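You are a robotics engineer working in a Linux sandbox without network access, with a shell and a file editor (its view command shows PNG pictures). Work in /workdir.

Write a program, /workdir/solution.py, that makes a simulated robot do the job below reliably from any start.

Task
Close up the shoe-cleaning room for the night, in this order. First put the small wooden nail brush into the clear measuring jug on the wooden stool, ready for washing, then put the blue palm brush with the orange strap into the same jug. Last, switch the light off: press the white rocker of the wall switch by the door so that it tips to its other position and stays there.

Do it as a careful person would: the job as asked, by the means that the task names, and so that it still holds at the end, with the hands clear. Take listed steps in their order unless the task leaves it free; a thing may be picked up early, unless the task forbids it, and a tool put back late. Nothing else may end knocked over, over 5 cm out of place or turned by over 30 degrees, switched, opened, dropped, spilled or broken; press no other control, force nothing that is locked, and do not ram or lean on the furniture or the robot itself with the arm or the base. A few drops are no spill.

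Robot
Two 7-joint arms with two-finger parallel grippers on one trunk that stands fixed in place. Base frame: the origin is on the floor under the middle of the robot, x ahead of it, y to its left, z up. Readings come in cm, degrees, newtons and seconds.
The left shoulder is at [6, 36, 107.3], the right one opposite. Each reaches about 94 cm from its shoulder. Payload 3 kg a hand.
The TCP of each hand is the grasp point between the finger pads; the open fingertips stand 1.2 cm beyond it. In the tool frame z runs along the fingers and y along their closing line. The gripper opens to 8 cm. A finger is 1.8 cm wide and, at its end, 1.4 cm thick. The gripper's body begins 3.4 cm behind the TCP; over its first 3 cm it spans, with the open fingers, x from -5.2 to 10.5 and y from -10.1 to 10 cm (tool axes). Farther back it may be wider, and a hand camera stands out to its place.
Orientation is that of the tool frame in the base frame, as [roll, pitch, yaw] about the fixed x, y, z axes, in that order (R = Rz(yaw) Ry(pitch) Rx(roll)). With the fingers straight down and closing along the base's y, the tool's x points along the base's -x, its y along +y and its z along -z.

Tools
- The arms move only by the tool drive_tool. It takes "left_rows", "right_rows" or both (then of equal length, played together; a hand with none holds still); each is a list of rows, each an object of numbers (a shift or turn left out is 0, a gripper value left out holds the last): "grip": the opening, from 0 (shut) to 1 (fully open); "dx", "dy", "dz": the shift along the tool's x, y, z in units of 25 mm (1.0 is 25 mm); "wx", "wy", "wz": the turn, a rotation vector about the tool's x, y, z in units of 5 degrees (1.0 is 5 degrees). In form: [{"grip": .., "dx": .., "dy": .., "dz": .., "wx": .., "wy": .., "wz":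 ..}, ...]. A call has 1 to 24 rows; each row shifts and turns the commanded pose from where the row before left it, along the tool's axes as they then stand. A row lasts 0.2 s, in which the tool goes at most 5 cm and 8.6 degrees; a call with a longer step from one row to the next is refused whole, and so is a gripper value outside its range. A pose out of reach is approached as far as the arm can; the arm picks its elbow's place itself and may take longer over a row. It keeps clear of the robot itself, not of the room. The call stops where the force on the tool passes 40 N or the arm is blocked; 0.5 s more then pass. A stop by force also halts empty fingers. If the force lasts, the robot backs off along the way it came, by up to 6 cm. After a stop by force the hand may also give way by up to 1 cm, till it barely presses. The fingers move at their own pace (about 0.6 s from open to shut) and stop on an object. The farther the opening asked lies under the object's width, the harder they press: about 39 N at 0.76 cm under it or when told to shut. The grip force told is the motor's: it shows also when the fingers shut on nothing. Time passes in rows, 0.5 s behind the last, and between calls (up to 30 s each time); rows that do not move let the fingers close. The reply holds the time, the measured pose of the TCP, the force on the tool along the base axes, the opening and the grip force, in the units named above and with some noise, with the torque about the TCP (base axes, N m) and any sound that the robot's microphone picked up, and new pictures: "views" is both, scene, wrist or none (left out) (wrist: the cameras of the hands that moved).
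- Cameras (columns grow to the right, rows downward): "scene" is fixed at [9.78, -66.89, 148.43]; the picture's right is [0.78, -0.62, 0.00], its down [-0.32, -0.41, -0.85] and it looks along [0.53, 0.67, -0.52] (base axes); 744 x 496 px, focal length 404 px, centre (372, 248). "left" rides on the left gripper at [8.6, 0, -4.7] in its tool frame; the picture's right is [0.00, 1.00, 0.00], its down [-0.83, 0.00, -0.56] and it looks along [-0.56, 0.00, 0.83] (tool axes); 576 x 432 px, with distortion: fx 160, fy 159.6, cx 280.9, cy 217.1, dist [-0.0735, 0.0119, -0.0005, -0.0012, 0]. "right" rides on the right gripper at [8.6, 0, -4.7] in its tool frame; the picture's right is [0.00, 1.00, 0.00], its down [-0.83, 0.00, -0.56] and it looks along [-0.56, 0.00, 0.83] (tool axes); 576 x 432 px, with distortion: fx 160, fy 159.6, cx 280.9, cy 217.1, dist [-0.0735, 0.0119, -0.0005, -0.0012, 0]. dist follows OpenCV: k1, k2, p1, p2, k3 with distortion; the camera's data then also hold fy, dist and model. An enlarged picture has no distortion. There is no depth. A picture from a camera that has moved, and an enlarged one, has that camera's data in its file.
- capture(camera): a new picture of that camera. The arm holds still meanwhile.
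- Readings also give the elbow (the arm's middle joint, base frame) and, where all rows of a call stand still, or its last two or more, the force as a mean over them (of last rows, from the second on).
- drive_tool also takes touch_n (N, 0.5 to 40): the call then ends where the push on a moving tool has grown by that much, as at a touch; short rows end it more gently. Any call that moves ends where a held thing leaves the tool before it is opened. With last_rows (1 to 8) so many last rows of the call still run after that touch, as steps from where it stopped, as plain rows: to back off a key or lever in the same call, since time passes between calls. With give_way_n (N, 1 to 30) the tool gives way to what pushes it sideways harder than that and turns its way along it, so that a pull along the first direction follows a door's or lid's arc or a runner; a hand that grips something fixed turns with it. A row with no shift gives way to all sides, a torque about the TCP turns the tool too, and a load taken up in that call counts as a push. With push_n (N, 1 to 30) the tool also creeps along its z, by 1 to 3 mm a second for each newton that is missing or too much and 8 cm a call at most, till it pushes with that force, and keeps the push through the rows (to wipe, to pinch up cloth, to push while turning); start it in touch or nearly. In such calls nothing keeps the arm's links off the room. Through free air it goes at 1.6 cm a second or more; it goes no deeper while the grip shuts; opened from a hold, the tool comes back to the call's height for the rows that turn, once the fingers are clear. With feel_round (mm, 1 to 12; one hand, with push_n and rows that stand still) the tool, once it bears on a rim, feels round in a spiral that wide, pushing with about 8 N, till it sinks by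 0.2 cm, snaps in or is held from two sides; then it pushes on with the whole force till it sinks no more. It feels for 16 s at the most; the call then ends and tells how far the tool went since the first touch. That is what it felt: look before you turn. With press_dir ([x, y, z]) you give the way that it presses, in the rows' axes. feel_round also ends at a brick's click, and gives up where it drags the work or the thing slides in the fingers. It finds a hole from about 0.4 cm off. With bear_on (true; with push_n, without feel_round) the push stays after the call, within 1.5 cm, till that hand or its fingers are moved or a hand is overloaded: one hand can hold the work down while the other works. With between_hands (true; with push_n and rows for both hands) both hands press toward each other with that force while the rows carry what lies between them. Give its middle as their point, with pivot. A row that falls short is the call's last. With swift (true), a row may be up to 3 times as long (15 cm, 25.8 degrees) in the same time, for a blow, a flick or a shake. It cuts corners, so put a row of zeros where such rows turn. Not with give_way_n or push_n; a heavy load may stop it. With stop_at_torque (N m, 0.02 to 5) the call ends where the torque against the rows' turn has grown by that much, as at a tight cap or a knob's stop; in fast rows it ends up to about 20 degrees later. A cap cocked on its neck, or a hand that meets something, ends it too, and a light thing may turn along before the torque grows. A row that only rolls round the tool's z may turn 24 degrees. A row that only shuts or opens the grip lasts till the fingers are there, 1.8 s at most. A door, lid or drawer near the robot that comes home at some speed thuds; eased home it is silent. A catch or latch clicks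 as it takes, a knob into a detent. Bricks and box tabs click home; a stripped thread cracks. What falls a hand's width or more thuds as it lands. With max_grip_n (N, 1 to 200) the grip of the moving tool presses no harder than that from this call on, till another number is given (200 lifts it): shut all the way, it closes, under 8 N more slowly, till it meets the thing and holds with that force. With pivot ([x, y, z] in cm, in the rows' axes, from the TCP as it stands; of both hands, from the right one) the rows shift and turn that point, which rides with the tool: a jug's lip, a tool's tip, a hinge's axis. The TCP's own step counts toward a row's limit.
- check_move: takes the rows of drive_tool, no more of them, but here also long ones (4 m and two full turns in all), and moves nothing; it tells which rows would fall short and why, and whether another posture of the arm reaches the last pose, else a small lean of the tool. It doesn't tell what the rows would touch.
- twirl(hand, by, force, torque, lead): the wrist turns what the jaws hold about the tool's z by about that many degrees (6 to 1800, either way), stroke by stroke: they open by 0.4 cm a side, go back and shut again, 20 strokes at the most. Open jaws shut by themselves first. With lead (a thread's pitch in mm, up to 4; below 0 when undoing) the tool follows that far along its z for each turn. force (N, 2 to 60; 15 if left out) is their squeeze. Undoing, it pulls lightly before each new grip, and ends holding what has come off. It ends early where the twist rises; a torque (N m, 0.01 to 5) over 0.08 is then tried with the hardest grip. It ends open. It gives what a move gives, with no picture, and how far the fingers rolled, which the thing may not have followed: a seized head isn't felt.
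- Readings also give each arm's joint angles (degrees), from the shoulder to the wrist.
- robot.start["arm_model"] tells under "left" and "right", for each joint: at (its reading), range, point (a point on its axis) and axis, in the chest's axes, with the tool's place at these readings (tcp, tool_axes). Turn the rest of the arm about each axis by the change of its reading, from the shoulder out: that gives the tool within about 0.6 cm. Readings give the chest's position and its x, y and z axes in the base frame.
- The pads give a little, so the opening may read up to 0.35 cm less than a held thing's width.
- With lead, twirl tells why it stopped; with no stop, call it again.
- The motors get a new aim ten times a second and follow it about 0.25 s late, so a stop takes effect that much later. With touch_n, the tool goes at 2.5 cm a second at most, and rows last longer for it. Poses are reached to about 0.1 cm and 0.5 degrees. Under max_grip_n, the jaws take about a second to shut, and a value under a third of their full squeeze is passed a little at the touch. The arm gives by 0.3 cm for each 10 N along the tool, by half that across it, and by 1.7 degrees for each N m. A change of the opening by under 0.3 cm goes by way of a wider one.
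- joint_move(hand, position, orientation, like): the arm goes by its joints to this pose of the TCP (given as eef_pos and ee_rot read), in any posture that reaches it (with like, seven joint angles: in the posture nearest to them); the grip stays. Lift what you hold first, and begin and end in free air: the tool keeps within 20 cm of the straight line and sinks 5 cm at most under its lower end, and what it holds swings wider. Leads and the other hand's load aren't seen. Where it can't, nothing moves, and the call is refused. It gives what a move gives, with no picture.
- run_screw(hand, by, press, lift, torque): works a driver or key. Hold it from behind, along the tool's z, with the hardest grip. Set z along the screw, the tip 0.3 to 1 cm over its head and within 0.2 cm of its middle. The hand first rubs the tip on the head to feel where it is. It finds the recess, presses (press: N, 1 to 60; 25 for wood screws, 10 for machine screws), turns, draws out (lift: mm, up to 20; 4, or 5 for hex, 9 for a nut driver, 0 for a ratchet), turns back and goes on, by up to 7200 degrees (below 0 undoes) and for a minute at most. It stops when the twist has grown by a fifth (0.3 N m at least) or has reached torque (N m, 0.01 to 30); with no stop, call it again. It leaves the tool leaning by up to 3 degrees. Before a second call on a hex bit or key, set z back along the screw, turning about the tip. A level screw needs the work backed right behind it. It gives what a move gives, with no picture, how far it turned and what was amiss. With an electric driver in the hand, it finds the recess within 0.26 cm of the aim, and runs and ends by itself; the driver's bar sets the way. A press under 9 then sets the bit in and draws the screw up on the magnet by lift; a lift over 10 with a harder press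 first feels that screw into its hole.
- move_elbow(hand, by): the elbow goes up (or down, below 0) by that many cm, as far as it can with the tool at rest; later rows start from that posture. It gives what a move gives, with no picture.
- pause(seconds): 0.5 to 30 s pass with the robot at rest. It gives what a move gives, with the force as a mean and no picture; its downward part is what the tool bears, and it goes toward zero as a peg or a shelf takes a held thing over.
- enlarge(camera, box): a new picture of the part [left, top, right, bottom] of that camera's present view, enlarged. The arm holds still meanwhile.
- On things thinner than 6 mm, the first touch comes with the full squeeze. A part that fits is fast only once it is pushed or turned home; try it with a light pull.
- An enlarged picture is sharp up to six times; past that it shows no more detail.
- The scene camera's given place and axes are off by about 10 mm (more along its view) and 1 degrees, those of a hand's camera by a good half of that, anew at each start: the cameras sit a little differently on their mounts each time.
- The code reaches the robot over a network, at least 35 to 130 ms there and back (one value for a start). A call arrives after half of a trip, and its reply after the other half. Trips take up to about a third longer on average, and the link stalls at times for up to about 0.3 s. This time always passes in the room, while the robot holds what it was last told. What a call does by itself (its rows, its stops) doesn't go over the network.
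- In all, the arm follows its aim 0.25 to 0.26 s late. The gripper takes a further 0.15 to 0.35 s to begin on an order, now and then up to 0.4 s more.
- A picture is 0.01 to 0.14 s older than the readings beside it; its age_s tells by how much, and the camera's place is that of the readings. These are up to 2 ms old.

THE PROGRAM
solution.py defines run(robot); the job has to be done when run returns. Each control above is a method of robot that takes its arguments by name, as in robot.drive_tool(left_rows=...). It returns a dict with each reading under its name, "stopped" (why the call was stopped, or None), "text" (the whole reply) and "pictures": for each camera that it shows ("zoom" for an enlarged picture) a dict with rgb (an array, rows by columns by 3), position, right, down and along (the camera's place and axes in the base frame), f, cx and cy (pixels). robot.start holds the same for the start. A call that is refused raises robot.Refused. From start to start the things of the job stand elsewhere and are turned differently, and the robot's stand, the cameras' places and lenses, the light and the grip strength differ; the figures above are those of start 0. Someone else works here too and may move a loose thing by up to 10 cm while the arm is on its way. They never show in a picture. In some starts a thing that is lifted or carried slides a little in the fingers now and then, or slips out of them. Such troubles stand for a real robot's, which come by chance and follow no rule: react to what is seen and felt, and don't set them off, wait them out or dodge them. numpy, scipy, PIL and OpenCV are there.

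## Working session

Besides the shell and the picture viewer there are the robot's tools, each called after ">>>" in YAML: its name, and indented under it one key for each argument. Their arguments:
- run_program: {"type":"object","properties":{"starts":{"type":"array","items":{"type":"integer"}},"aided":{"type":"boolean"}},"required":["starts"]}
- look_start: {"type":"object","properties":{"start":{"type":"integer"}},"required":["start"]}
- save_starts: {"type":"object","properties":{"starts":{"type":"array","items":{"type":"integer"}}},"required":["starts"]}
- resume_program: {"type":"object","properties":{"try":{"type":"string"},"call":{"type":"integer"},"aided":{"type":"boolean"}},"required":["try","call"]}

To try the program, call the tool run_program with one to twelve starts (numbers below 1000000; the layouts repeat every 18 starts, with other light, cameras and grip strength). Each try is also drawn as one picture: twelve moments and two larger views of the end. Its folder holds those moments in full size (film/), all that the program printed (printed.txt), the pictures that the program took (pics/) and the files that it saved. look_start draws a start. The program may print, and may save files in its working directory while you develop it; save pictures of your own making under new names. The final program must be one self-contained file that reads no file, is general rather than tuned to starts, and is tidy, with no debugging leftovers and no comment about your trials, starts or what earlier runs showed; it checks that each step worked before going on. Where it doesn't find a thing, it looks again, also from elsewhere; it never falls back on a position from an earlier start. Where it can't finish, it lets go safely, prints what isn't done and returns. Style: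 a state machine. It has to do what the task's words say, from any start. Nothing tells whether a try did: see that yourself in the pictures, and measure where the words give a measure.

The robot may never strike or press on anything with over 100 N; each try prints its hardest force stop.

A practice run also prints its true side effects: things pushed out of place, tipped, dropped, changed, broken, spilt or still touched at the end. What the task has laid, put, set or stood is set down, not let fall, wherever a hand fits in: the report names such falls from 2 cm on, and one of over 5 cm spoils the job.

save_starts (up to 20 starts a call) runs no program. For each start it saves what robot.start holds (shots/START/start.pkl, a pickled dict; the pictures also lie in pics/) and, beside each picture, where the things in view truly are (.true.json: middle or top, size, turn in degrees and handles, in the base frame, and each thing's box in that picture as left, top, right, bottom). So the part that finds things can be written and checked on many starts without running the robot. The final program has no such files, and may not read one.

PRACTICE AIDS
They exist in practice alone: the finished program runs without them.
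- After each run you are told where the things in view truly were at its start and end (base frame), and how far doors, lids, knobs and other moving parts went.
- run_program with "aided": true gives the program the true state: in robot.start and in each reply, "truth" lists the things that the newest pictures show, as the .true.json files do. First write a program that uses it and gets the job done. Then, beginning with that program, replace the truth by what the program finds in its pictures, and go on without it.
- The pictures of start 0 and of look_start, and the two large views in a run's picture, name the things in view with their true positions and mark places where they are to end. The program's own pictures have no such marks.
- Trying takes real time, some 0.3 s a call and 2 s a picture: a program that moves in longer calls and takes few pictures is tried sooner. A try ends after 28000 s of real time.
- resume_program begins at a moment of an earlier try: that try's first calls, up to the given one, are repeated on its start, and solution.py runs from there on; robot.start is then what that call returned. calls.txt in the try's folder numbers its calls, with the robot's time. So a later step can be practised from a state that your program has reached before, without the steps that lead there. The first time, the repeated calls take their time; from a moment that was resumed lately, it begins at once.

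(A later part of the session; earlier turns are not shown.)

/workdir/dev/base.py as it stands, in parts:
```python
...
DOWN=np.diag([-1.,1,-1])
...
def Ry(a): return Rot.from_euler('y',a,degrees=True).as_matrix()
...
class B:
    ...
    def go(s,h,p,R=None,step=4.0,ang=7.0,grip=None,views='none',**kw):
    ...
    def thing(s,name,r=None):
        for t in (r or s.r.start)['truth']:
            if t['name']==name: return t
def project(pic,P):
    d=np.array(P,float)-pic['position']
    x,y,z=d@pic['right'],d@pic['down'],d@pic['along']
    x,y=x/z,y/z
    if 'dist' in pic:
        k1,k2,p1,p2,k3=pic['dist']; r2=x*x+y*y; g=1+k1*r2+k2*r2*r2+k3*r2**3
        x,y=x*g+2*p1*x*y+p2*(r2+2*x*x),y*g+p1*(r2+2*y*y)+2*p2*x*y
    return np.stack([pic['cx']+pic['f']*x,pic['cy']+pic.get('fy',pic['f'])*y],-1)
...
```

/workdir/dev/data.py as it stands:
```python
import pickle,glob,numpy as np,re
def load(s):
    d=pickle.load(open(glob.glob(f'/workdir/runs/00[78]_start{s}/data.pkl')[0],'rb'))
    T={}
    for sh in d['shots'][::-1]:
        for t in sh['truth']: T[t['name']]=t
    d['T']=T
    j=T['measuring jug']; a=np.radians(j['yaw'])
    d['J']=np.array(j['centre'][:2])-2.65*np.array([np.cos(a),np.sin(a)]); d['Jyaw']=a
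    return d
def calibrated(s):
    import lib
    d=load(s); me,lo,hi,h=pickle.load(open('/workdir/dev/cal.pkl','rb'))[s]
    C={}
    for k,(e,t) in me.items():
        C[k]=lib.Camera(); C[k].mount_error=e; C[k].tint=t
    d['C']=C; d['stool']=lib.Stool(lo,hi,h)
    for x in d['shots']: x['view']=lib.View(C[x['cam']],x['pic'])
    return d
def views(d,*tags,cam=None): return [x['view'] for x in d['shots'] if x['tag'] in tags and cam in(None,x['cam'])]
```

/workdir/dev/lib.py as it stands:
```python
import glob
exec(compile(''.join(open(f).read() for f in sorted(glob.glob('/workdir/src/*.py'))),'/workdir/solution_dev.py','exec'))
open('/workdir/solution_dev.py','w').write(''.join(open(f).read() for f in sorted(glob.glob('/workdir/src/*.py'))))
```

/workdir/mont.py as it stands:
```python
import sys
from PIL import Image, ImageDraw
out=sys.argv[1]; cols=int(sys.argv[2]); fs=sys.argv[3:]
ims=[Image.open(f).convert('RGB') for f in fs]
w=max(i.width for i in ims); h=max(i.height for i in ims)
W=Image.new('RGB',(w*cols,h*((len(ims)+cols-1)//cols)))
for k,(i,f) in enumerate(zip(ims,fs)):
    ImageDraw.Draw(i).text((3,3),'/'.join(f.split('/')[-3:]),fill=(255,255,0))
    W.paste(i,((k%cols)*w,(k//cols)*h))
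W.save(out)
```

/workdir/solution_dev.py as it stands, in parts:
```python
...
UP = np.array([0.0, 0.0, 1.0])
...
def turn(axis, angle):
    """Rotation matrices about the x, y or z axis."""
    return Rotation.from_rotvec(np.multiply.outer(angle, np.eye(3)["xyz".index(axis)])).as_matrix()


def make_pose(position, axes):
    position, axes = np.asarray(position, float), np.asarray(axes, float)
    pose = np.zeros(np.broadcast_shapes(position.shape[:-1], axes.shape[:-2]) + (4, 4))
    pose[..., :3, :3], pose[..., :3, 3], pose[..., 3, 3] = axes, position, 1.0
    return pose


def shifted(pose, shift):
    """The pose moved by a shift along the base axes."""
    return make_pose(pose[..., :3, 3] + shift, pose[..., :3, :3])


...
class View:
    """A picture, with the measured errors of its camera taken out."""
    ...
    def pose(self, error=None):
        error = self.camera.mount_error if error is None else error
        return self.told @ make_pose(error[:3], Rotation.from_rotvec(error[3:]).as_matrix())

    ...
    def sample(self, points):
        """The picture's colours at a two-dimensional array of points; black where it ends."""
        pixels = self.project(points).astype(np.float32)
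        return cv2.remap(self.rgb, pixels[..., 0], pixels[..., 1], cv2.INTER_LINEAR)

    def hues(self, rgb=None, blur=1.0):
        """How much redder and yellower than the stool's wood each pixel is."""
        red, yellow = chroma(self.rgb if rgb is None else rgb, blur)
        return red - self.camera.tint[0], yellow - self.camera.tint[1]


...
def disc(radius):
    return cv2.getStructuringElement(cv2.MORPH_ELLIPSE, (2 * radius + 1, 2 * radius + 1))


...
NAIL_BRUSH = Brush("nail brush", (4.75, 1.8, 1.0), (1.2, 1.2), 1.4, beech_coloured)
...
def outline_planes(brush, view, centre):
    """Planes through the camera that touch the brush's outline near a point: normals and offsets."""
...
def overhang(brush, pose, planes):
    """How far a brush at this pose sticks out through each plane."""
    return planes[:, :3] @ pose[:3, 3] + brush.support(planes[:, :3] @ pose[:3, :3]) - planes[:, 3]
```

```bash
cd /workdir && cat > dev/t_shape2.py <<'EOF'
import sys,time; sys.path.insert(0,'dev')
from lib import *; from data import *
import lib
np.set_printoptions(precision=2,suppress=True,linewidth=220)
DD={s:calibrated(s) for s in range(18,36)}
def mk(k,frac,thr):
    def mask(view):
        red,yellow=view.hues()
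        near_strap = cv2.dilate(((red > 0.3) | (red < -0.4)).astype(np.uint8), disc(3)) > 0
        wood=(yellow-k*np.maximum(red,0)>thr)&(red>-0.13)&~near_strap
        wood=cv2.morphologyEx(wood.astype(np.uint8), cv2.MORPH_OPEN, disc(2))
        g=cv2.GaussianBlur(view.rgb[...,1].astype(np.float32),(0,0),.8)
        ex=g*np.maximum(yellow,0)*wood
        top=cv2.dilate(cv2.GaussianBlur(ex,(0,0),2),np.ones((41,41),np.uint8))
        return cv2.morphologyEx(((ex>frac*top)&(wood>0)).astype(np.uint8), cv2.MORPH_OPEN, disc(2))
    return mask
b=NAIL_BRUSH
for k,frac,thr in ((0,0,.11),(1.5,0,.11),(2,0,.12),(1.5,.3,.11),(1.5,.45,.11),(0,.45,.11),(1,.4,.12),(1,.55,.12)):
    b.mask=mk(k,frac,thr); D=[]
    for s,d in DD.items():
        t=d['T']['nail brush']; P=make_pose([*t['centre'][:2],d['stool'].height],turn('z',np.radians(t['yaw'])))
        for v in views(d,'stool0','stool1','stool2','brush'):
            pl=outline_planes(b,v,P[:3,3]+2*UP)
            if len(pl): D.append((P,pl))
    def res(x):
        b.half=x[:3]; b.roundness=x[3:5]
        return np.concatenate([overhang(b,shifted(P,x[5]*UP),pl) for P,pl in D])
    r=least_squares(res,[4.75,1.8,1,1.2,1.2,2.2],loss='cauchy',f_scale=.1)
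    e=res(r.x); print(k,frac,thr,r.x,np.percentile(e,[1,5,25,50,75,95,99]),len(D))
EOF
python dev/t_shape2.py
```

```text
0 0 0.11 [4.92 2.14 1.42 1.39 1.33 2.45] [-2.22 -1.28 -0.19 -0.03  0.07  0.18  0.26] 145
1.5 0 0.11 [4.83 2.02 1.47 1.35 1.39 2.51] [-0.41 -0.24 -0.08 -0.    0.07  0.17  0.25] 145
2 0 0.12 [4.78 1.96 1.3  1.34 1.35 2.55] [-0.38 -0.22 -0.08 -0.    0.07  0.2   0.29] 145
1.5 0.3 0.11 [4.82 2.   1.4  1.34 1.36 2.51] [-0.31 -0.2  -0.07 -0.    0.06  0.16  0.25] 145
1.5 0.45 0.11 [4.75 1.94 1.11 1.32 1.25 2.51] [-0.21 -0.14 -0.06 -0.    0.06  0.15  0.23] 145
0 0.45 0.11 [4.76 1.94 1.1  1.32 1.24 2.5 ] [-0.21 -0.14 -0.05 -0.    0.06  0.15  0.23] 145
1 0.4 0.12 [4.77 1.96 1.14 1.33 1.24 2.51] [-0.24 -0.16 -0.06 -0.    0.06  0.16  0.24] 145
1 0.55 0.12 [4.69 1.86 0.93 1.31 1.2  2.52] [-0.19 -0.13 -0.06  0.    0.06  0.16  0.25] 145/workdir/solution_dev.py:445: RuntimeWarning: invalid value encountered in power
  return ((x ** plan + y ** plan) ** (side / plan) + z ** side) ** (1 / side)
```

```bash
cd /workdir && cat > dev/t_sw.py <<'EOF'
import sys,time; sys.path.insert(0,'dev')
from lib import *; from data import *
rows=[];row=[]
for s in range(18,36):
    d=calibrated(s); c=np.array(d['T']['light switch rocker']['centre'])
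    for v in views(d,'switch0','switch1','switch2'):
        row.append(cv2.resize(v.rgb,(200,150),interpolation=cv2.INTER_AREA))
    while len(row)%4: row.append(np.zeros((150,200,3),np.uint8))
    if len(row)==8: rows.append(np.hstack(row)); row=[]
cv2.imwrite('pics/m.png',np.vstack(rows)[...,::-1])
EOF
python dev/t_sw.py; python mont.py pics/m2.png 3 shots/{1,2,7,9,12,17}/pics/*scene.png 2>&1 || ls shots/1 shots/1/pics
```

```text
(no output)
```

View /workdir/pics/m.png

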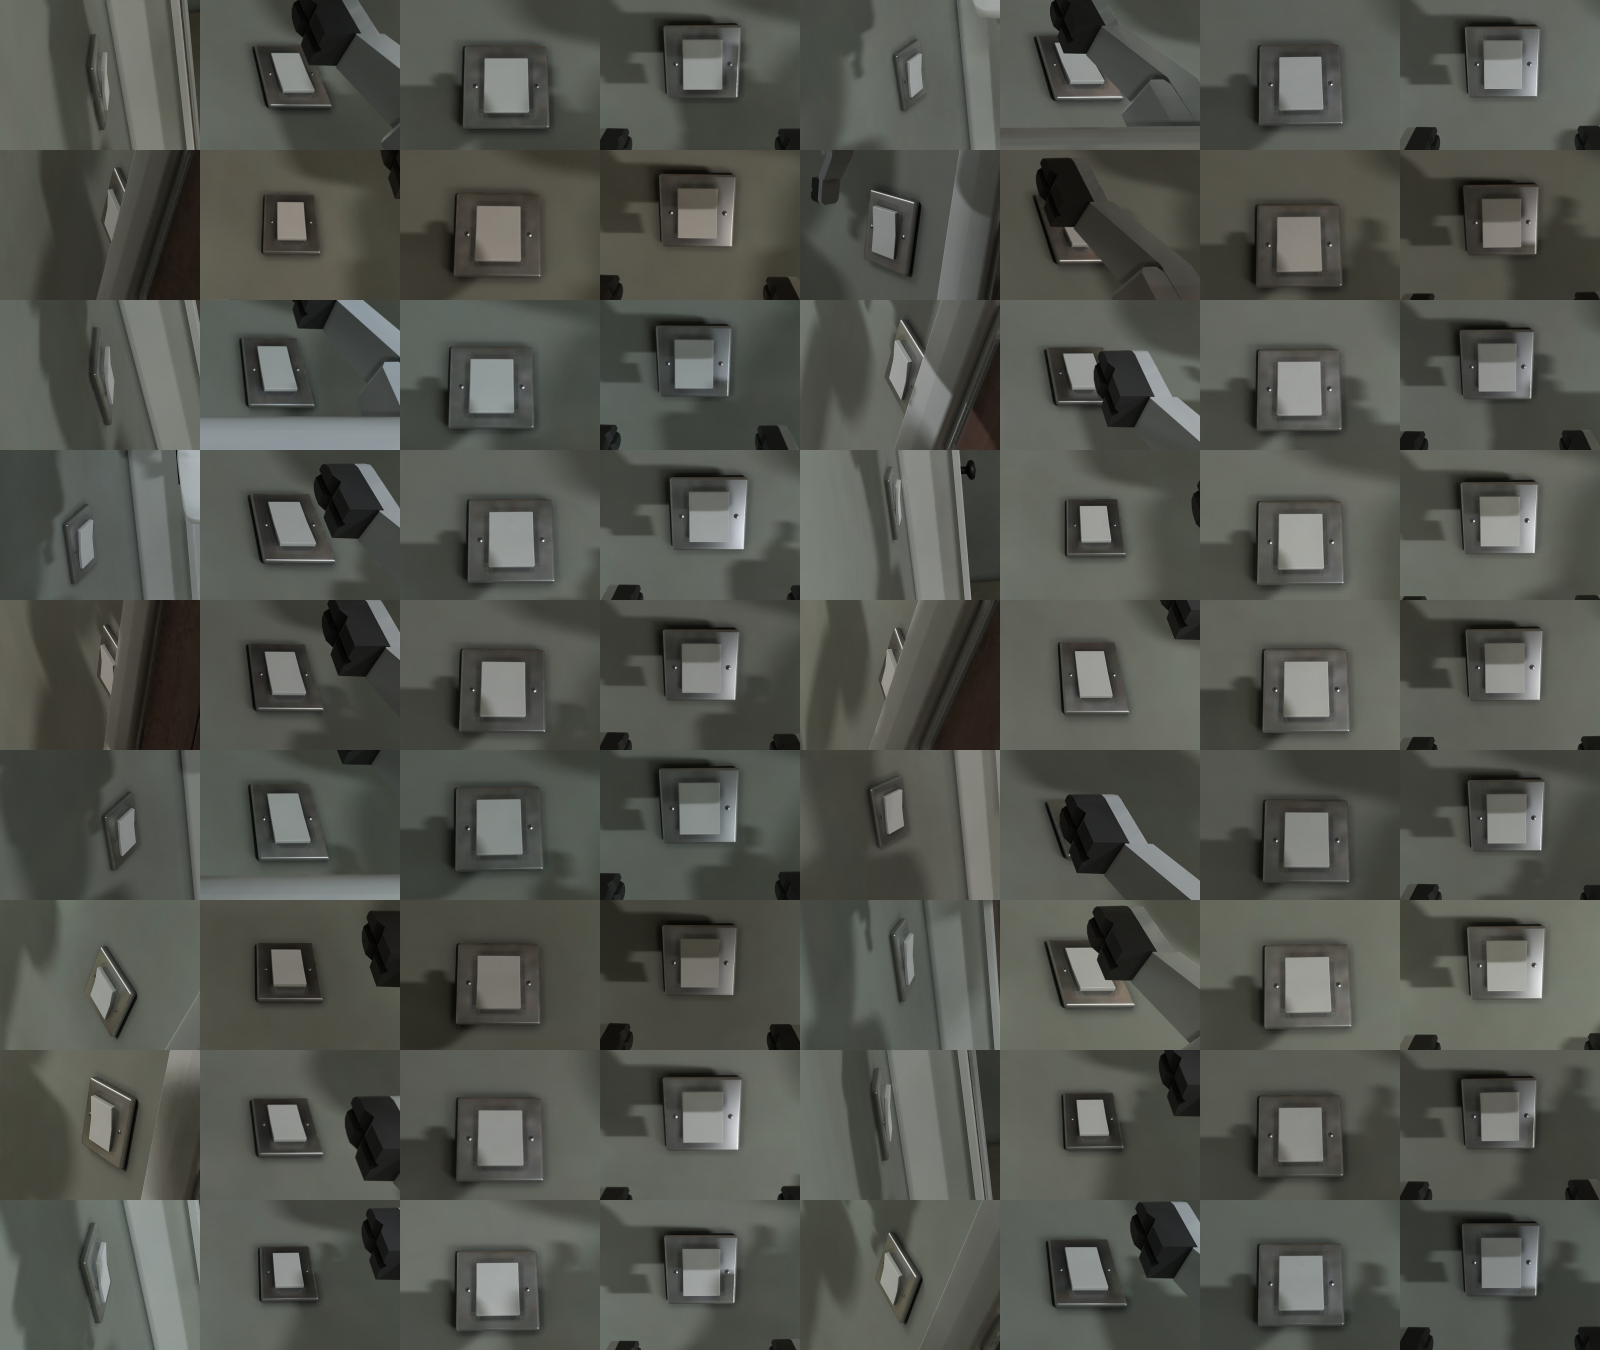

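View /workdir/pics/m2.png

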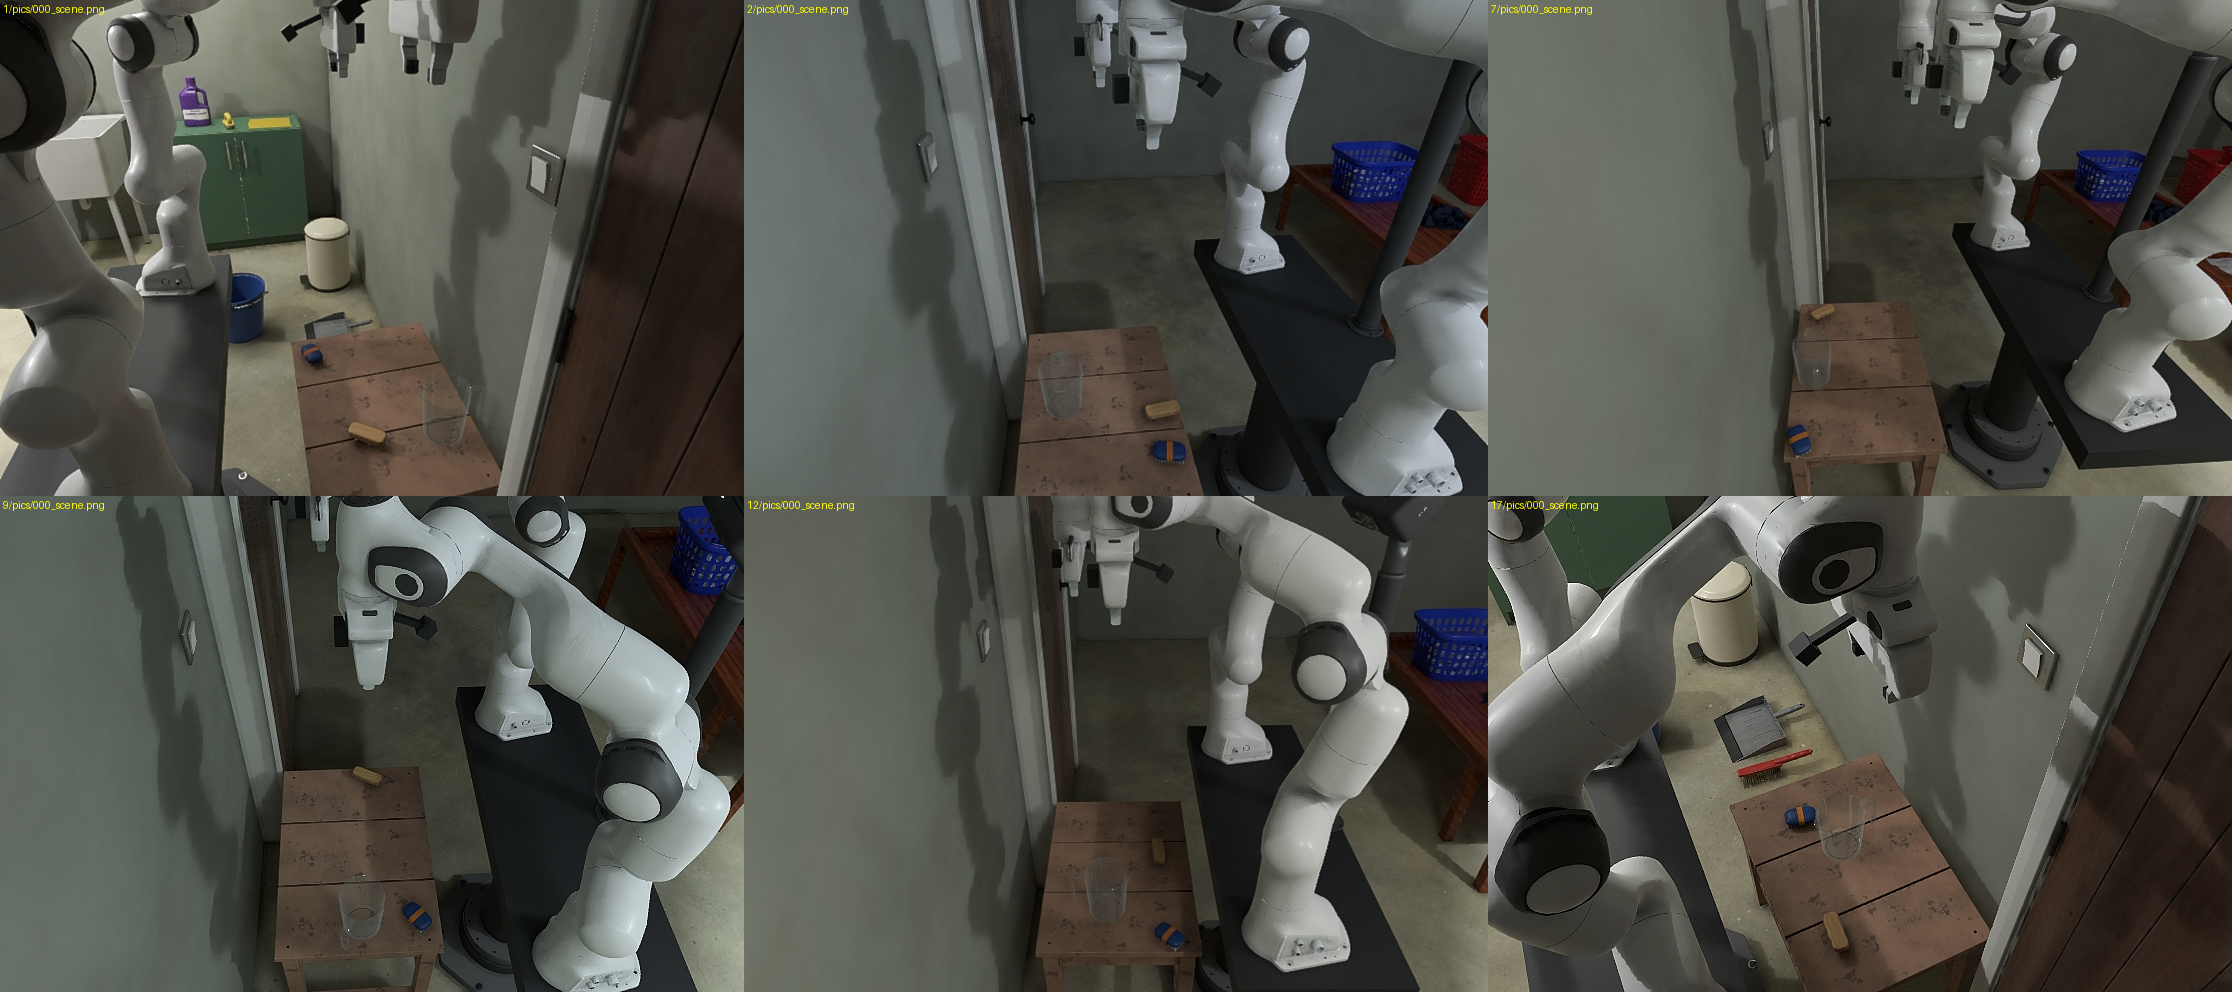

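```bash
cd /workdir && ls runs/00[2-5]* runs/00[2-5]*/pics runs/004*/film | head -120; cat dev/e3.py; cat runs/004*/printed.txt | cut -c1-300 | tail -30
```

```text
runs/002_start0:
calls.txt
film
film.png
pics
printed.txt
solution.py

runs/002_start0/pics:
000_left.json
000_left.png
000_right.json
000_right.png
000_scene.json
000_scene.png
001_scene.json
001_scene.png
002_zoom.json
002_zoom.png

runs/003_start0:
calls.txt
film
film.png
pics
printed.txt
solution.py

runs/003_start0/pics:
000_left.json
000_left.png
000_right.json
000_right.png
000_scene.json
000_scene.png
001_scene.json
001_scene.png
002_zoom.json
002_zoom.png
003_scene.json
003_scene.png
004_zoom.json
004_zoom.png
005_right.json
005_right.png
006_zoom.json
006_zoom.png
007_right.json
007_right.png
008_zoom.json
008_zoom.png
010_right.json
010_right.png
011_zoom.json
011_zoom.png
014_right.json
014_right.png
015_zoom.json
015_zoom.png
016_right.json
016_right.png
016_scene.json
016_scene.png
017_right.json
017_right.png
018_zoom.json
018_zoom.png
020_right.json
020_right.png
020_scene.json
020_scene.png
021_right.json
021_right.png
021_scene.json
021_scene.png
022_right.json
022_right.png
022_scene.json
022_scene.png
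023_right.json
023_right.png
023_scene.json
023_scene.png
024_scene.json
024_scene.png
025_zoom.json
025_zoom.png
026_right.json
026_right.png
026_scene.json
026_scene.png
027_scene.json
027_scene.png
028_zoom.json
028_zoom.png
029_right.json
029_right.png
029_scene.json
029_scene.png
030_right.json
030_right.png
031_zoom.json
031_zoom.png

runs/004_start16:
calls.txt
film
film.png
pics
printed.txt
solution.py

runs/004_start16/film:
00_0s.png
01_11s.png
02_14s.png
03_19s.png
04_20s.png
05_27s.png
06_32s.png
def run(robot):
    b=B(robot)
    sw=np.array(b.thing('light switch rocker')['centre'])
    h='right'
    FW=Ry(-90)@DOWN
    print(FW)
    b.go(h,sw+[-25,0,3],FW,grip=0)
    zoom(robot,h,sw,48)
    zoom(robot,'scene',sw,40)
    b.go(h,sw+[-6,0,-1.9],FW,views='both')
    zoom(robot,h,sw,90)
    r=robot.check_move(right_rows=[dict(dz=1.0)]); print(r)
    r=robot.check_move(right_rows=[dict(dz=1.0),dict(dz=30.0),dict(dz=-30.,wz=50.)]); print(r)
    b.go(h,sw+[-3.2,0,1.9],FW)
    b.go(h,sw+[-.5,0,1.9],FW,step=.12,touch_n=1.5); print(b.last['text'])
    b.go(h,sw+[-3.2,0,1.9],FW)
    b.go(h,sw+[-3.2,0,-1.9],FW)
    for k in range(16):
        b.last=robot.drive_tool(right_rows=[dict(dz=.06),{},{},{}]); print(b.last['right_eef_pos'],b.last.get('right_mean force'),[ (k,v) for k,v in b.last.items() if not k.startswith(('left','right','chest','text','truth','pictures'))])
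        if abs(b.last['right_mean force'][0])>12: break
    print(b.last['text'])
    b.go(h,sw+[-6,0,-1.9],FW,views='both')
    zoom(robot,h,sw,90)
    zoom(robot,'scene',sw,40)
    b.go(h,sw+[-25,0,3],FW,views='both')
    zoom(robot,h,sw,48)
left t 38.0 at [43.24 10.18 71.43] err [0.14 0.08 0.03] 0.17 [27.1, 33.1, 4.1, 140.3, -18.3, 7.0, -2.3] [0.8, 0.7, -0.7] 4.83
left t 40.4 at [69.84  6.26 72.02] err [-0.14 -0.08  0.02] 0.14 [25.3, 57.3, -0.4, 83.7, 0.7, 38.9, 24.5] [1.1, 0.5, -0.7] 4.8
[{'name': 'nail brush', 'centre': [69.9, 5.6, 52.1], 'size': [9.5, 3.6, 3.4], 'yaw': 6.0, 'tilt': 0, 'foot_top_z': [50.4, 53.8]}, {'name': 'measuring jug', 'centre': [69.8, 3.8, 57.2], 'size': [17.3, 12.0, 14.5], 'yaw': -96.0, 'tilt': 0, 'foot_top_z': [50.0, 64.5], 'handles': [[68.9, -4.2, 58.0]]}, 
left t 44.5 at [70.06  6.41 63.52] err [0.08 0.07 0.02] 0.14 [25.1, 69.8, -0.3, 74.2, 0.6, 35.9, 24.3] [-0.1, 0.2, -0.2] 4.8
t: 45.9
left_eef_pos: [70.05, 6.4, 63.54]
left_ee_rot: [-179.9, 0.0, 179.9]
left_wrist_force: [-0.4, 0.9, 0.0]
left_mean force: [-0.04, -0.01, 0.03]
left_wrist_torque: [0.01, 0.03, -0.01]
left_width: 5.51
left_grip_force: 0.0
left_joint angles: [25.1, 69.8, -0.4, 74.2, 0.6, 35.9, 24.3]
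left_elbow: [35.62, 22.39, 110.71]
right_eef_pos: [44.31, -19.77, 133.21]
right_ee_rot: [-179.8, 0.0, 179.9]
right_wrist_force: [-0.2, -0.5, 0.5]
right_mean force: [0.09, 0.11, 0.07]
right_wrist_torque: [0.02, 0.06, 0.02]
right_width: 4.26
right_grip_force: 0.0
right_joint angles: [11.3, -21.6, 8.7, 102.2, 3.1, 99.2, 19.9]
right_elbow: [1.91, -35.71, 139.75]
left joints allow a turn about the tool's z of: [260.0, -110.0]
chest position: [-0.01, 0.0, 107.31]
chest axes: [[1.0, 0.0, 0.0], [0.0, 1.0, 0.0], [0.0, 0.0, 1.0]]
[{'name': 'nail brush', 'centre': [69.9, 5.6, 52.1], 'size': [9.5, 3.6, 3.4], 'yaw': 6.0, 'tilt': 0, 'foot_top_z': [50.4, 53.8]}, {'name': 'measuring jug', 'centre': [69.8, 3.8, 57.2], 'size': [17.3, 12.0, 14.5], 'yaw': -96.0, 'tilt': 0, 'foot_top_z': [50.0, 64.5], 'handles': [[68.9, -4.2, 58.0]]}, 
left t 47.6 at [69.84  6.16 80.  ] err [-0.14 -0.18  0.  ] 0.2 [25.4, 47.7, -0.4, 88.0, 0.5, 44.2, 24.6] [-0.8, -0.4, -1.6] 5.51
left t 49.8 at [49.93 13.63 94.95] err [-0.07 -0.13 -0.05] 0.46 [26.8, 0.8, 0.2, 137.4, 0.0, 41.6, 27.4] [0.0, 0.6, 0.0] 5.51
left t 52.9 at [ 46.82  13.46 138.8 ] err [ 0.28 -0.3  -0.03] 0.47 [28.3, -7.4, 0.6, 79.1, 0.0, 108.7, 28.6] [0.3, -0.5, 0.5] 5.51
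```

```bash
cd /workdir && cat > dev/t_sw.py <<'EOF'
import sys,time; sys.path.insert(0,'dev')
from lib import *; from data import *
rows=[];row=[]
acc={}
for s in range(18,36):
    d=calibrated(s); t=d['T']['light switch rocker']; c=np.array(t['pivot'])
    for tag in ('switch1','switch2'):
        v=views(d,tag)[0]
        z,y=np.meshgrid(np.arange(6,-6,-.02),np.arange(6,-6,-.02),indexing='ij')
        g=c+np.stack([0*y-.4,y,z],-1)
        acc.setdefault(tag,[]).append(v.sample(g))
        if s==18: print(v.pose()[:3,3]-c)
im=np.hstack([np.mean(a,0) for a in acc.values()]+[acc['switch1'][3]])
im=np.clip(im*1.5,0,255).astype(np.uint8)
for k in range(0,1800,50): im[::4,k]=(255,255,0)
for k in range(0,600,50): im[k,::4]=(255,255,0)
cv2.imwrite('pics/m.png',im[...,::-1])
EOF
python dev/t_sw.py
```

```text
[-29.4776885   -0.30223576   5.52185829]
[-19.80472525  -0.071855    -4.19671069]
```

View /workdir/pics/m.png

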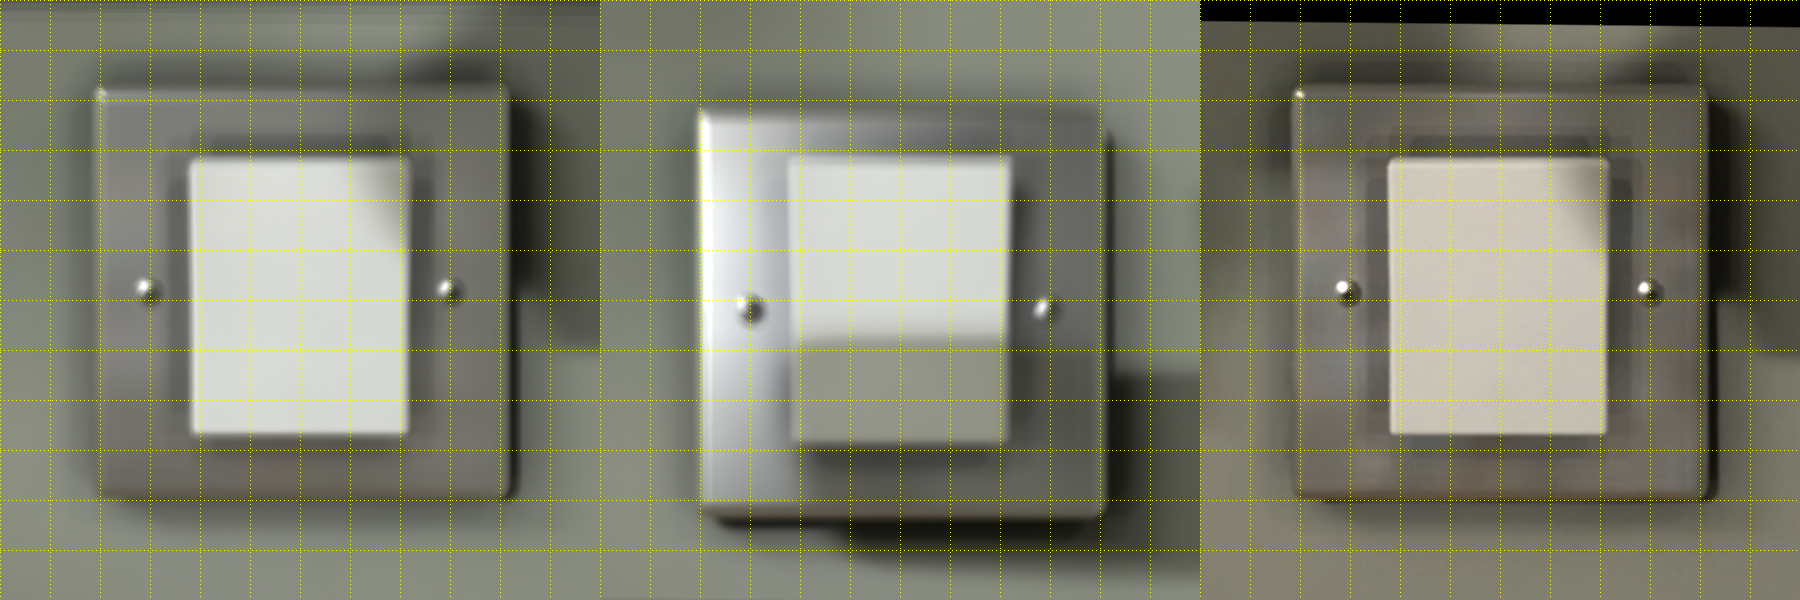

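```bash
cd /workdir && cat > dev/e6.py <<'EOF'
def run(robot):
    b=B(robot); out=[]; st=robot.start
    mount={}
    for h in ('left','right'):
        p,R=pose(st,h); c=st['pictures'][h]
        mount[h]=(R.T@(c['position']-p), R.T@np.c_[c['right'],c['down'],c['along']])
    def campic(cam):
        c=dict(st['pictures'][cam])
        if cam!='scene':
            p,R=pose(b.last,cam); A=R@mount[cam][1]
            c.update(position=p+R@mount[cam][0],right=A[:,0],down=A[:,1],along=A[:,2])
        return c
    def shot(cam,P,tag):
        c=campic(cam); H,W=c['rgb'].shape[:2]
        uv=project(c,P); lo=np.clip(uv.min(0),0,[W,H]); hi=np.clip(uv.max(0),0,[W,H])
        m=(lo+hi)/2; w=min(W,max(hi[0]-lo[0],(hi[1]-lo[1])*W/H,W/6)); s=np.array([w,w*H/W])/2
        m=np.clip(m,s,np.array([W,H])-s)
        r=robot.enlarge(camera=cam,box=[int(x) for x in (*(m-s),*(m+s))])
        out.append(dict(cam=cam,tag=tag,pic=r['pictures']['zoom'],truth=r['truth'],tool={h:pose(b.last,h) for h in mount}))
        return r
    def cube(c,hx,hy,z0,z1): return np.array([[c[0]+i*hx,c[1]+j*hy,z] for i in(-1,1) for j in(-1,1) for z in (z0,z1)])
    sw=np.array(b.thing('light switch rocker')['centre'])
    h='right'
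    WALL=cube([80,-15],8,25,100,140)
    p0,R0=pose(b.last,h)
    b.go(h,[50,-32,130],Ry(-45)@DOWN); shot(h,WALL,'wall1')
    b.go(h,[50,-12,118],Ry(-45)@DOWN); shot(h,WALL,'wall2')
    def sides(tag):
        for k,dy in enumerate((-13,13)):
            b.go(h,sw+[-15,dy,6],Ry(-45)@DOWN); shot(h,cube(sw,3,7,sw[2]-7,sw[2]+7),tag+str(k))
    sides('side')
    R=Ry(-70)@DOWN
    b.go(h,sw+[-4,0,2.2],R,grip=0)
    r=b.go(h,sw+[-.3,0,2.2],R,step=.15,touch_n=4); print(r['stopped'],r.get('heard'),r[h+'_eef_pos']-sw,r[h+'_wrist_force'],r[h+'_joint angles'])
    b.go(h,sw+[-8,0,2.2],R,grip=1)
    sides('after')
    pickle.dump(dict(start=st,shots=out),open('data.pkl','wb'))
EOF
cat dev/base.py dev/e6.py > solution.py
```

```text
(no output)
```

>>> run_program:
  starts: [18,19,20,21,22,23,24,25,26]
  aided: true

```text
start 18: the program ran to its end; ended at 22 s after 15 calls; force stops 0; side effects: none; picture: runs/009_start18/film.png
truly, at the start (base frame, cm): nail brush middle [52.1, -20.2, 51.7], turned -80.0 degrees; measuring jug middle [66.4, -15.0, 57.2], turned -154.0 degrees; blue palm brush middle [71.6, 24.7, 51.4], turned -15.0 degrees; light switch rocker middle [83.6, -15.0, 119.3], turned to 7.0 degrees (shut -7.0, open 7.0)
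truly, at the end (base frame, cm): nail brush middle [52.1, -20.2, 51.7], turned -80.0 degrees; measuring jug middle [66.4, -15.0, 57.2], turned -154.0 degrees; blue palm brush middle [71.6, 24.7, 51.4], turned -15.0 degrees; light switch rocker middle [83.6, -15.0, 119.3], turned to -7.0 degrees (shut -7.0, open 7.0)
truly, parts that move: light switch rocker turns from -7 (shut) to 7 (open) degrees: 7 at the start, -7 to 7 on the way, -7 at the end
STOP stopped in row 19 (right hand): the force on the tool changed by as much as was asked; the commanded pose now lies on the row's line, as far along as the tool got
stopped in row 19 (right hand): the force on the tool changed by as much as was asked; the commanded pose now lies on the row's line, as far along as the tool got click [-1.38  0.03  2.23] [0.1, 0.3, 1.0] [-6.6, 22.7, 23.8, 88.4, -93.6, 17.7, 90.1]

start 19: the program ran to its end; ended at 23 s after 15 calls; force stops 0; side effects: none; picture: runs/009_start19/film.png
truly, at the start (base frame, cm): nail brush middle [48.0, -13.4, 51.7], turned 143.0 degrees; measuring jug middle [68.9, -15.1, 57.2], turned -5.0 degrees; blue palm brush middle [38.3, 20.3, 51.4], turned 110.0 degrees; light switch rocker middle [78.6, -20.0, 119.3], turned to 7.0 degrees (shut -7.0, open 7.0)
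truly, at the end (base frame, cm): nail brush middle [48.0, -13.4, 51.7], turned 143.0 degrees; measuring jug middle [68.9, -15.1, 57.2], turned -5.0 degrees; blue palm brush middle [38.3, 20.3, 51.4], turned 110.0 degrees; light switch rocker middle [78.6, -20.0, 119.3], turned to -7.0 degrees (shut -7.0, open 7.0)
truly, parts that move: light switch rocker turns from -7 (shut) to 7 (open) degrees: 7 at the start, -7 to 7 on the way, -7 at the end
STOP stopped in row 20 (right hand): the force on the tool changed by as much as was asked; the commanded pose now lies on the row's line, as far along as the tool got
stopped in row 20 (right hand): the force on the tool changed by as much as was asked; the commanded pose now lies on the row's line, as far along as the tool got click [-1.35 -0.06  2.36] [-0.7, 0.3, 0.6] [-16.3, 12.1, 27.1, 100.8, -102.3, 11.8, 100.9]

start 20: the program ran to its end; ended at 21 s after 15 calls; force stops 0; side effects: none; picture: runs/009_start20/film.png
truly, at the start (base frame, cm): nail brush middle [37.6, 3.6, 51.7], turned 8.0 degrees; measuring jug middle [64.5, -4.3, 57.2], turned -89.0 degrees; blue palm brush middle [38.1, 15.4, 51.4], turned -12.0 degrees; light switch rocker middle [88.6, -15.0, 119.3], turned to 7.0 degrees (shut -7.0, open 7.0)
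truly, at the end (base frame, cm): nail brush middle [37.6, 3.6, 51.7], turned 8.0 degrees; measuring jug middle [64.5, -4.3, 57.2], turned -89.0 degrees; blue palm brush middle [38.1, 15.4, 51.4], turned -12.0 degrees; light switch rocker middle [88.6, -15.0, 119.3], turned to -7.0 degrees (shut -7.0, open 7.0)
truly, parts that move: light switch rocker turns from -7 (shut) to 7 (open) degrees: 7 at the start, -7 to 7 on the way, -7 at the end
STOP stopped in row 19 (right hand): the force on the tool changed by as much as was asked; the commanded pose now lies on the row's line, as far along as the tool got
stopped in row 19 (right hand): the force on the tool changed by as much as was asked; the commanded pose now lies on the row's line, as far along as the tool got click [-1.38  0.02  2.25] [-0.3, -0.7, -0.7] [10.4, 30.7, 1.5, 76.4, -74.2, 11.5, 77.4]

start 21: the program ran to its end; ended at 19 s after 15 calls; force stops 0; side effects: none; picture: runs/009_start21/film.png
truly, at the start (base frame, cm): nail brush middle [46.6, -29.2, 51.7], turned -98.0 degrees; measuring jug middle [74.3, -0.9, 57.2], turned 20.0 degrees; blue palm brush middle [53.2, -2.1, 51.4], turned 113.0 degrees; light switch rocker middle [83.6, -20.0, 119.3], turned to 7.0 degrees (shut -7.0, open 7.0)
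truly, at the end (base frame, cm): nail brush middle [46.6, -29.2, 51.7], turned -98.0 degrees; measuring jug middle [74.3, -0.9, 57.2], turned 20.0 degrees; blue palm brush middle [53.2, -2.1, 51.4], turned 113.0 degrees; light switch rocker middle [83.6, -20.0, 119.3], turned to -7.0 degrees (shut -7.0, open 7.0)
truly, parts that move: light switch rocker turns from -7 (shut) to 7 (open) degrees: 7 at the start, -7 to 7 on the way, -7 at the end
STOP stopped in row 19 (right hand): the force on the tool changed by as much as was asked; the commanded pose now lies on the row's line, as far along as the tool got
stopped in row 19 (right hand): the force on the tool changed by as much as was asked; the commanded pose now lies on the row's line, as far along as the tool got click [-1.38  0.14  2.12] [-1.1, 0.1, -0.2] [-7.5, 20.5, 18.3, 90.5, -94.0, 11.3, 91.9]

start 22: the program ran to its end; ended at 22 s after 15 calls; force stops 0; side effects: none; picture: runs/009_start22/film.png
truly, at the start (base frame, cm): nail brush middle [47.7, -22.0, 51.7], turned 10.0 degrees; measuring jug middle [57.1, 9.7, 57.2], turned 11.0 degrees; blue palm brush middle [32.5, 12.5, 51.4], turned -62.0 degrees; light switch rocker middle [88.6, -15.0, 119.3], turned to 7.0 degrees (shut -7.0, open 7.0)
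truly, at the end (base frame, cm): nail brush middle [47.7, -22.0, 51.7], turned 10.0 degrees; measuring jug middle [57.1, 9.7, 57.2], turned 11.0 degrees; blue palm brush middle [32.5, 12.5, 51.4], turned -62.0 degrees; light switch rocker middle [88.6, -15.0, 119.3], turned to -7.0 degrees (shut -7.0, open 7.0)
truly, parts that move: light switch rocker turns from -7 (shut) to 7 (open) degrees: 7 at the start, -7 to 7 on the way, -7 at the end
STOP stopped in row 21 (right hand): the force on the tool changed by as much as was asked; the commanded pose now lies on the row's line, as far along as the tool got
stopped in row 21 (right hand): the force on the tool changed by as much as was asked; the commanded pose now lies on the row's line, as far along as the tool got click [-1.39 -0.03  2.27] [-0.3, 0.5, 0.4] [7.1, 30.9, 6.2, 76.1, -77.8, 13.0, 78.5]

start 23: the program ran to its end; ended at 20 s after 15 calls; force stops 1, the hardest at 40 N; side effects: none; picture: runs/009_start23/film.png
truly, at the start (base frame, cm): nail brush middle [42.5, -27.0, 51.7], turned -117.0 degrees; measuring jug middle [56.5, 2.1, 57.2], turned 143.0 degrees; blue palm brush middle [28.2, -1.7, 51.4], turned 8.0 degrees; light switch rocker middle [78.6, -20.0, 119.3], turned to 7.0 degrees (shut -7.0, open 7.0)
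truly, at the end (base frame, cm): nail brush middle [42.5, -27.0, 51.7], turned -117.0 degrees; measuring jug middle [56.5, 2.1, 57.2], turned 143.0 degrees; blue palm brush middle [28.2, -1.7, 51.4], turned 8.0 degrees; light switch rocker middle [78.6, -20.0, 119.3], turned to -7.0 degrees (shut -7.0, open 7.0)
truly, parts that move: light switch rocker turns from -7 (shut) to 7 (open) degrees: 7 at the start, -7 to 7 on the way, -7 at the end
STOP stopped in row 19 (right hand): the force on the tool passed its limit at 40 N (the readings are from after the stop); the commanded pose is now the measured one
stopped in row 19 (right hand): the force on the tool passed its limit at 40 N (the readings are from after the stop); the commanded pose is now the measured one click [-1.4  -0.02  2.26] [-0.8, 0.0, -0.8] [-20.1, 12.6, 31.6, 100.9, -104.0, 12.8, 101.8]

start 24: the program ran to its end; ended at 21 s after 15 calls; force stops 0; side effects: none; picture: runs/009_start24/film.png
truly, at the start (base frame, cm): nail brush middle [51.0, -9.4, 51.7], turned -29.0 degrees; measuring jug middle [35.4, 2.9, 57.2], turned 72.0 degrees; blue palm brush middle [60.9, 17.3, 51.4], turned 74.0 degrees; light switch rocker middle [78.6, -15.0, 119.3], turned to 7.0 degrees (shut -7.0, open 7.0)
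truly, at the end (base frame, cm): nail brush middle [51.0, -9.4, 51.7], turned -29.0 degrees; measuring jug middle [35.4, 2.9, 57.2], turned 72.0 degrees; blue palm brush middle [60.9, 17.3, 51.4], turned 74.0 degrees; light switch rocker middle [78.6, -15.0, 119.3], turned to -7.0 degrees (shut -7.0, open 7.0)
truly, parts that move: light switch rocker turns from -7 (shut) to 7 (open) degrees: 7 at the start, -7 to 7 on the way, -7 at the end
STOP stopped in row 20 (right hand): the force on the tool changed by as much as was asked; the commanded pose now lies on the row's line, as far along as the tool got
stopped in row 20 (right hand): the force on the tool changed by as much as was asked; the commanded pose now lies on the row's line, as far along as the tool got click [-1.4   0.16  2.08] [0.1, -0.1, 0.1] [-10.9, 14.0, 27.7, 99.2, -99.2, 17.5, 98.8]

start 25: the program ran to its end; ended at 19 s after 15 calls; force stops 0; side effects: none; picture: runs/009_start25/film.png
truly, at the start (base frame, cm): nail brush middle [72.5, -19.9, 51.7], turned -147.0 degrees; measuring jug middle [74.2, 9.5, 57.2], turned 100.0 degrees; blue palm brush middle [77.5, 30.0, 51.4], turned 113.0 degrees; light switch rocker middle [83.6, -15.0, 119.3], turned to 7.0 degrees (shut -7.0, open 7.0)
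truly, at the end (base frame, cm): nail brush middle [72.5, -19.9, 51.7], turned -147.0 degrees; measuring jug middle [74.2, 9.5, 57.2], turned 100.0 degrees; blue palm brush middle [77.5, 30.0, 51.4], turned 113.0 degrees; light switch rocker middle [83.6, -15.0, 119.3], turned to -7.0 degrees (shut -7.0, open 7.0)
truly, parts that move: light switch rocker turns from -7 (shut) to 7 (open) degrees: 7 at the start, -7 to 7 on the way, -7 at the end
STOP stopped in row 19 (right hand): the force on the tool changed by as much as was asked; the commanded pose now lies on the row's line, as far along as the tool got
stopped in row 19 (right hand): the force on the tool changed by as much as was asked; the commanded pose now lies on the row's line, as far along as the tool got click [-1.39 -0.12  2.2 ] [-0.4, -0.4, -0.4] [2.5, 21.6, 12.1, 88.4, -90.6, 14.5, 91.0]

start 26: the program ran to its end; ended at 20 s after 15 calls; force stops 1, the hardest at 40 N; side effects: none; picture: runs/009_start26/film.png
truly, at the start (base frame, cm): nail brush middle [53.1, -23.9, 51.7], turned -50.0 degrees; measuring jug middle [63.5, 2.3, 57.2], turned 89.0 degrees; blue palm brush middle [62.2, 24.1, 51.4], turned 115.0 degrees; light switch rocker middle [83.6, -15.0, 119.3], turned to 7.0 degrees (shut -7.0, open 7.0)
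truly, at the end (base frame, cm): nail brush middle [53.1, -23.9, 51.7], turned -50.0 degrees; measuring jug middle [63.5, 2.3, 57.2], turned 89.0 degrees; blue palm brush middle [62.2, 24.1, 51.4], turned 115.0 degrees; light switch rocker middle [83.6, -15.0, 119.3], turned to -7.0 degrees (shut -7.0, open 7.0)
truly, parts that move: light switch rocker turns from -7 (shut) to 7 (open) degrees: 7 at the start, -7 to 7 on the way, -7 at the end
STOP stopped in row 21 (right hand): the force on the tool passed its limit at 40 N (the readings are from after the stop); the commanded pose is now the measured one
stopped in row 21 (right hand): the force on the tool passed its limit at 40 N (the readings are from after the stop); the commanded pose is now the measured one click [-1.44  0.08  1.95] [-0.3, -0.7, -0.5] [0.9, 21.8, 14.1, 88.4, -92.1, 14.9, 92.0]
```

```bash
cd /workdir && cat >> dev/data.py <<'EOF'
def switch_data(s):
    import lib
    d=pickle.load(open(glob.glob(f'/workdir/runs/0*_start{s}/data.pkl')[-1] if 0 else f'/workdir/runs/009_start{s}/data.pkl','rb'))
    c=calibrated(s)
    for x in d['shots']: x['view']=lib.View(c['C'][x['cam']],x['pic'])
    d['T']=c['T']; d['stool']=c['stool']
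    return d
EOF
cat > dev/t_sw.py <<'EOF'
import sys,time; sys.path.insert(0,'dev')
from lib import *; from data import *
rows=[]
for s in (18,19,20,21,24,26):
    d=switch_data(s)
    rows.append(np.hstack([cv2.resize(x['view'].rgb,(320,240),interpolation=cv2.INTER_AREA) for x in d['shots']]))
cv2.imwrite('pics/m.png',np.vstack(rows)[...,::-1])
EOF
python dev/t_sw.py
```

```text
(no output)
```

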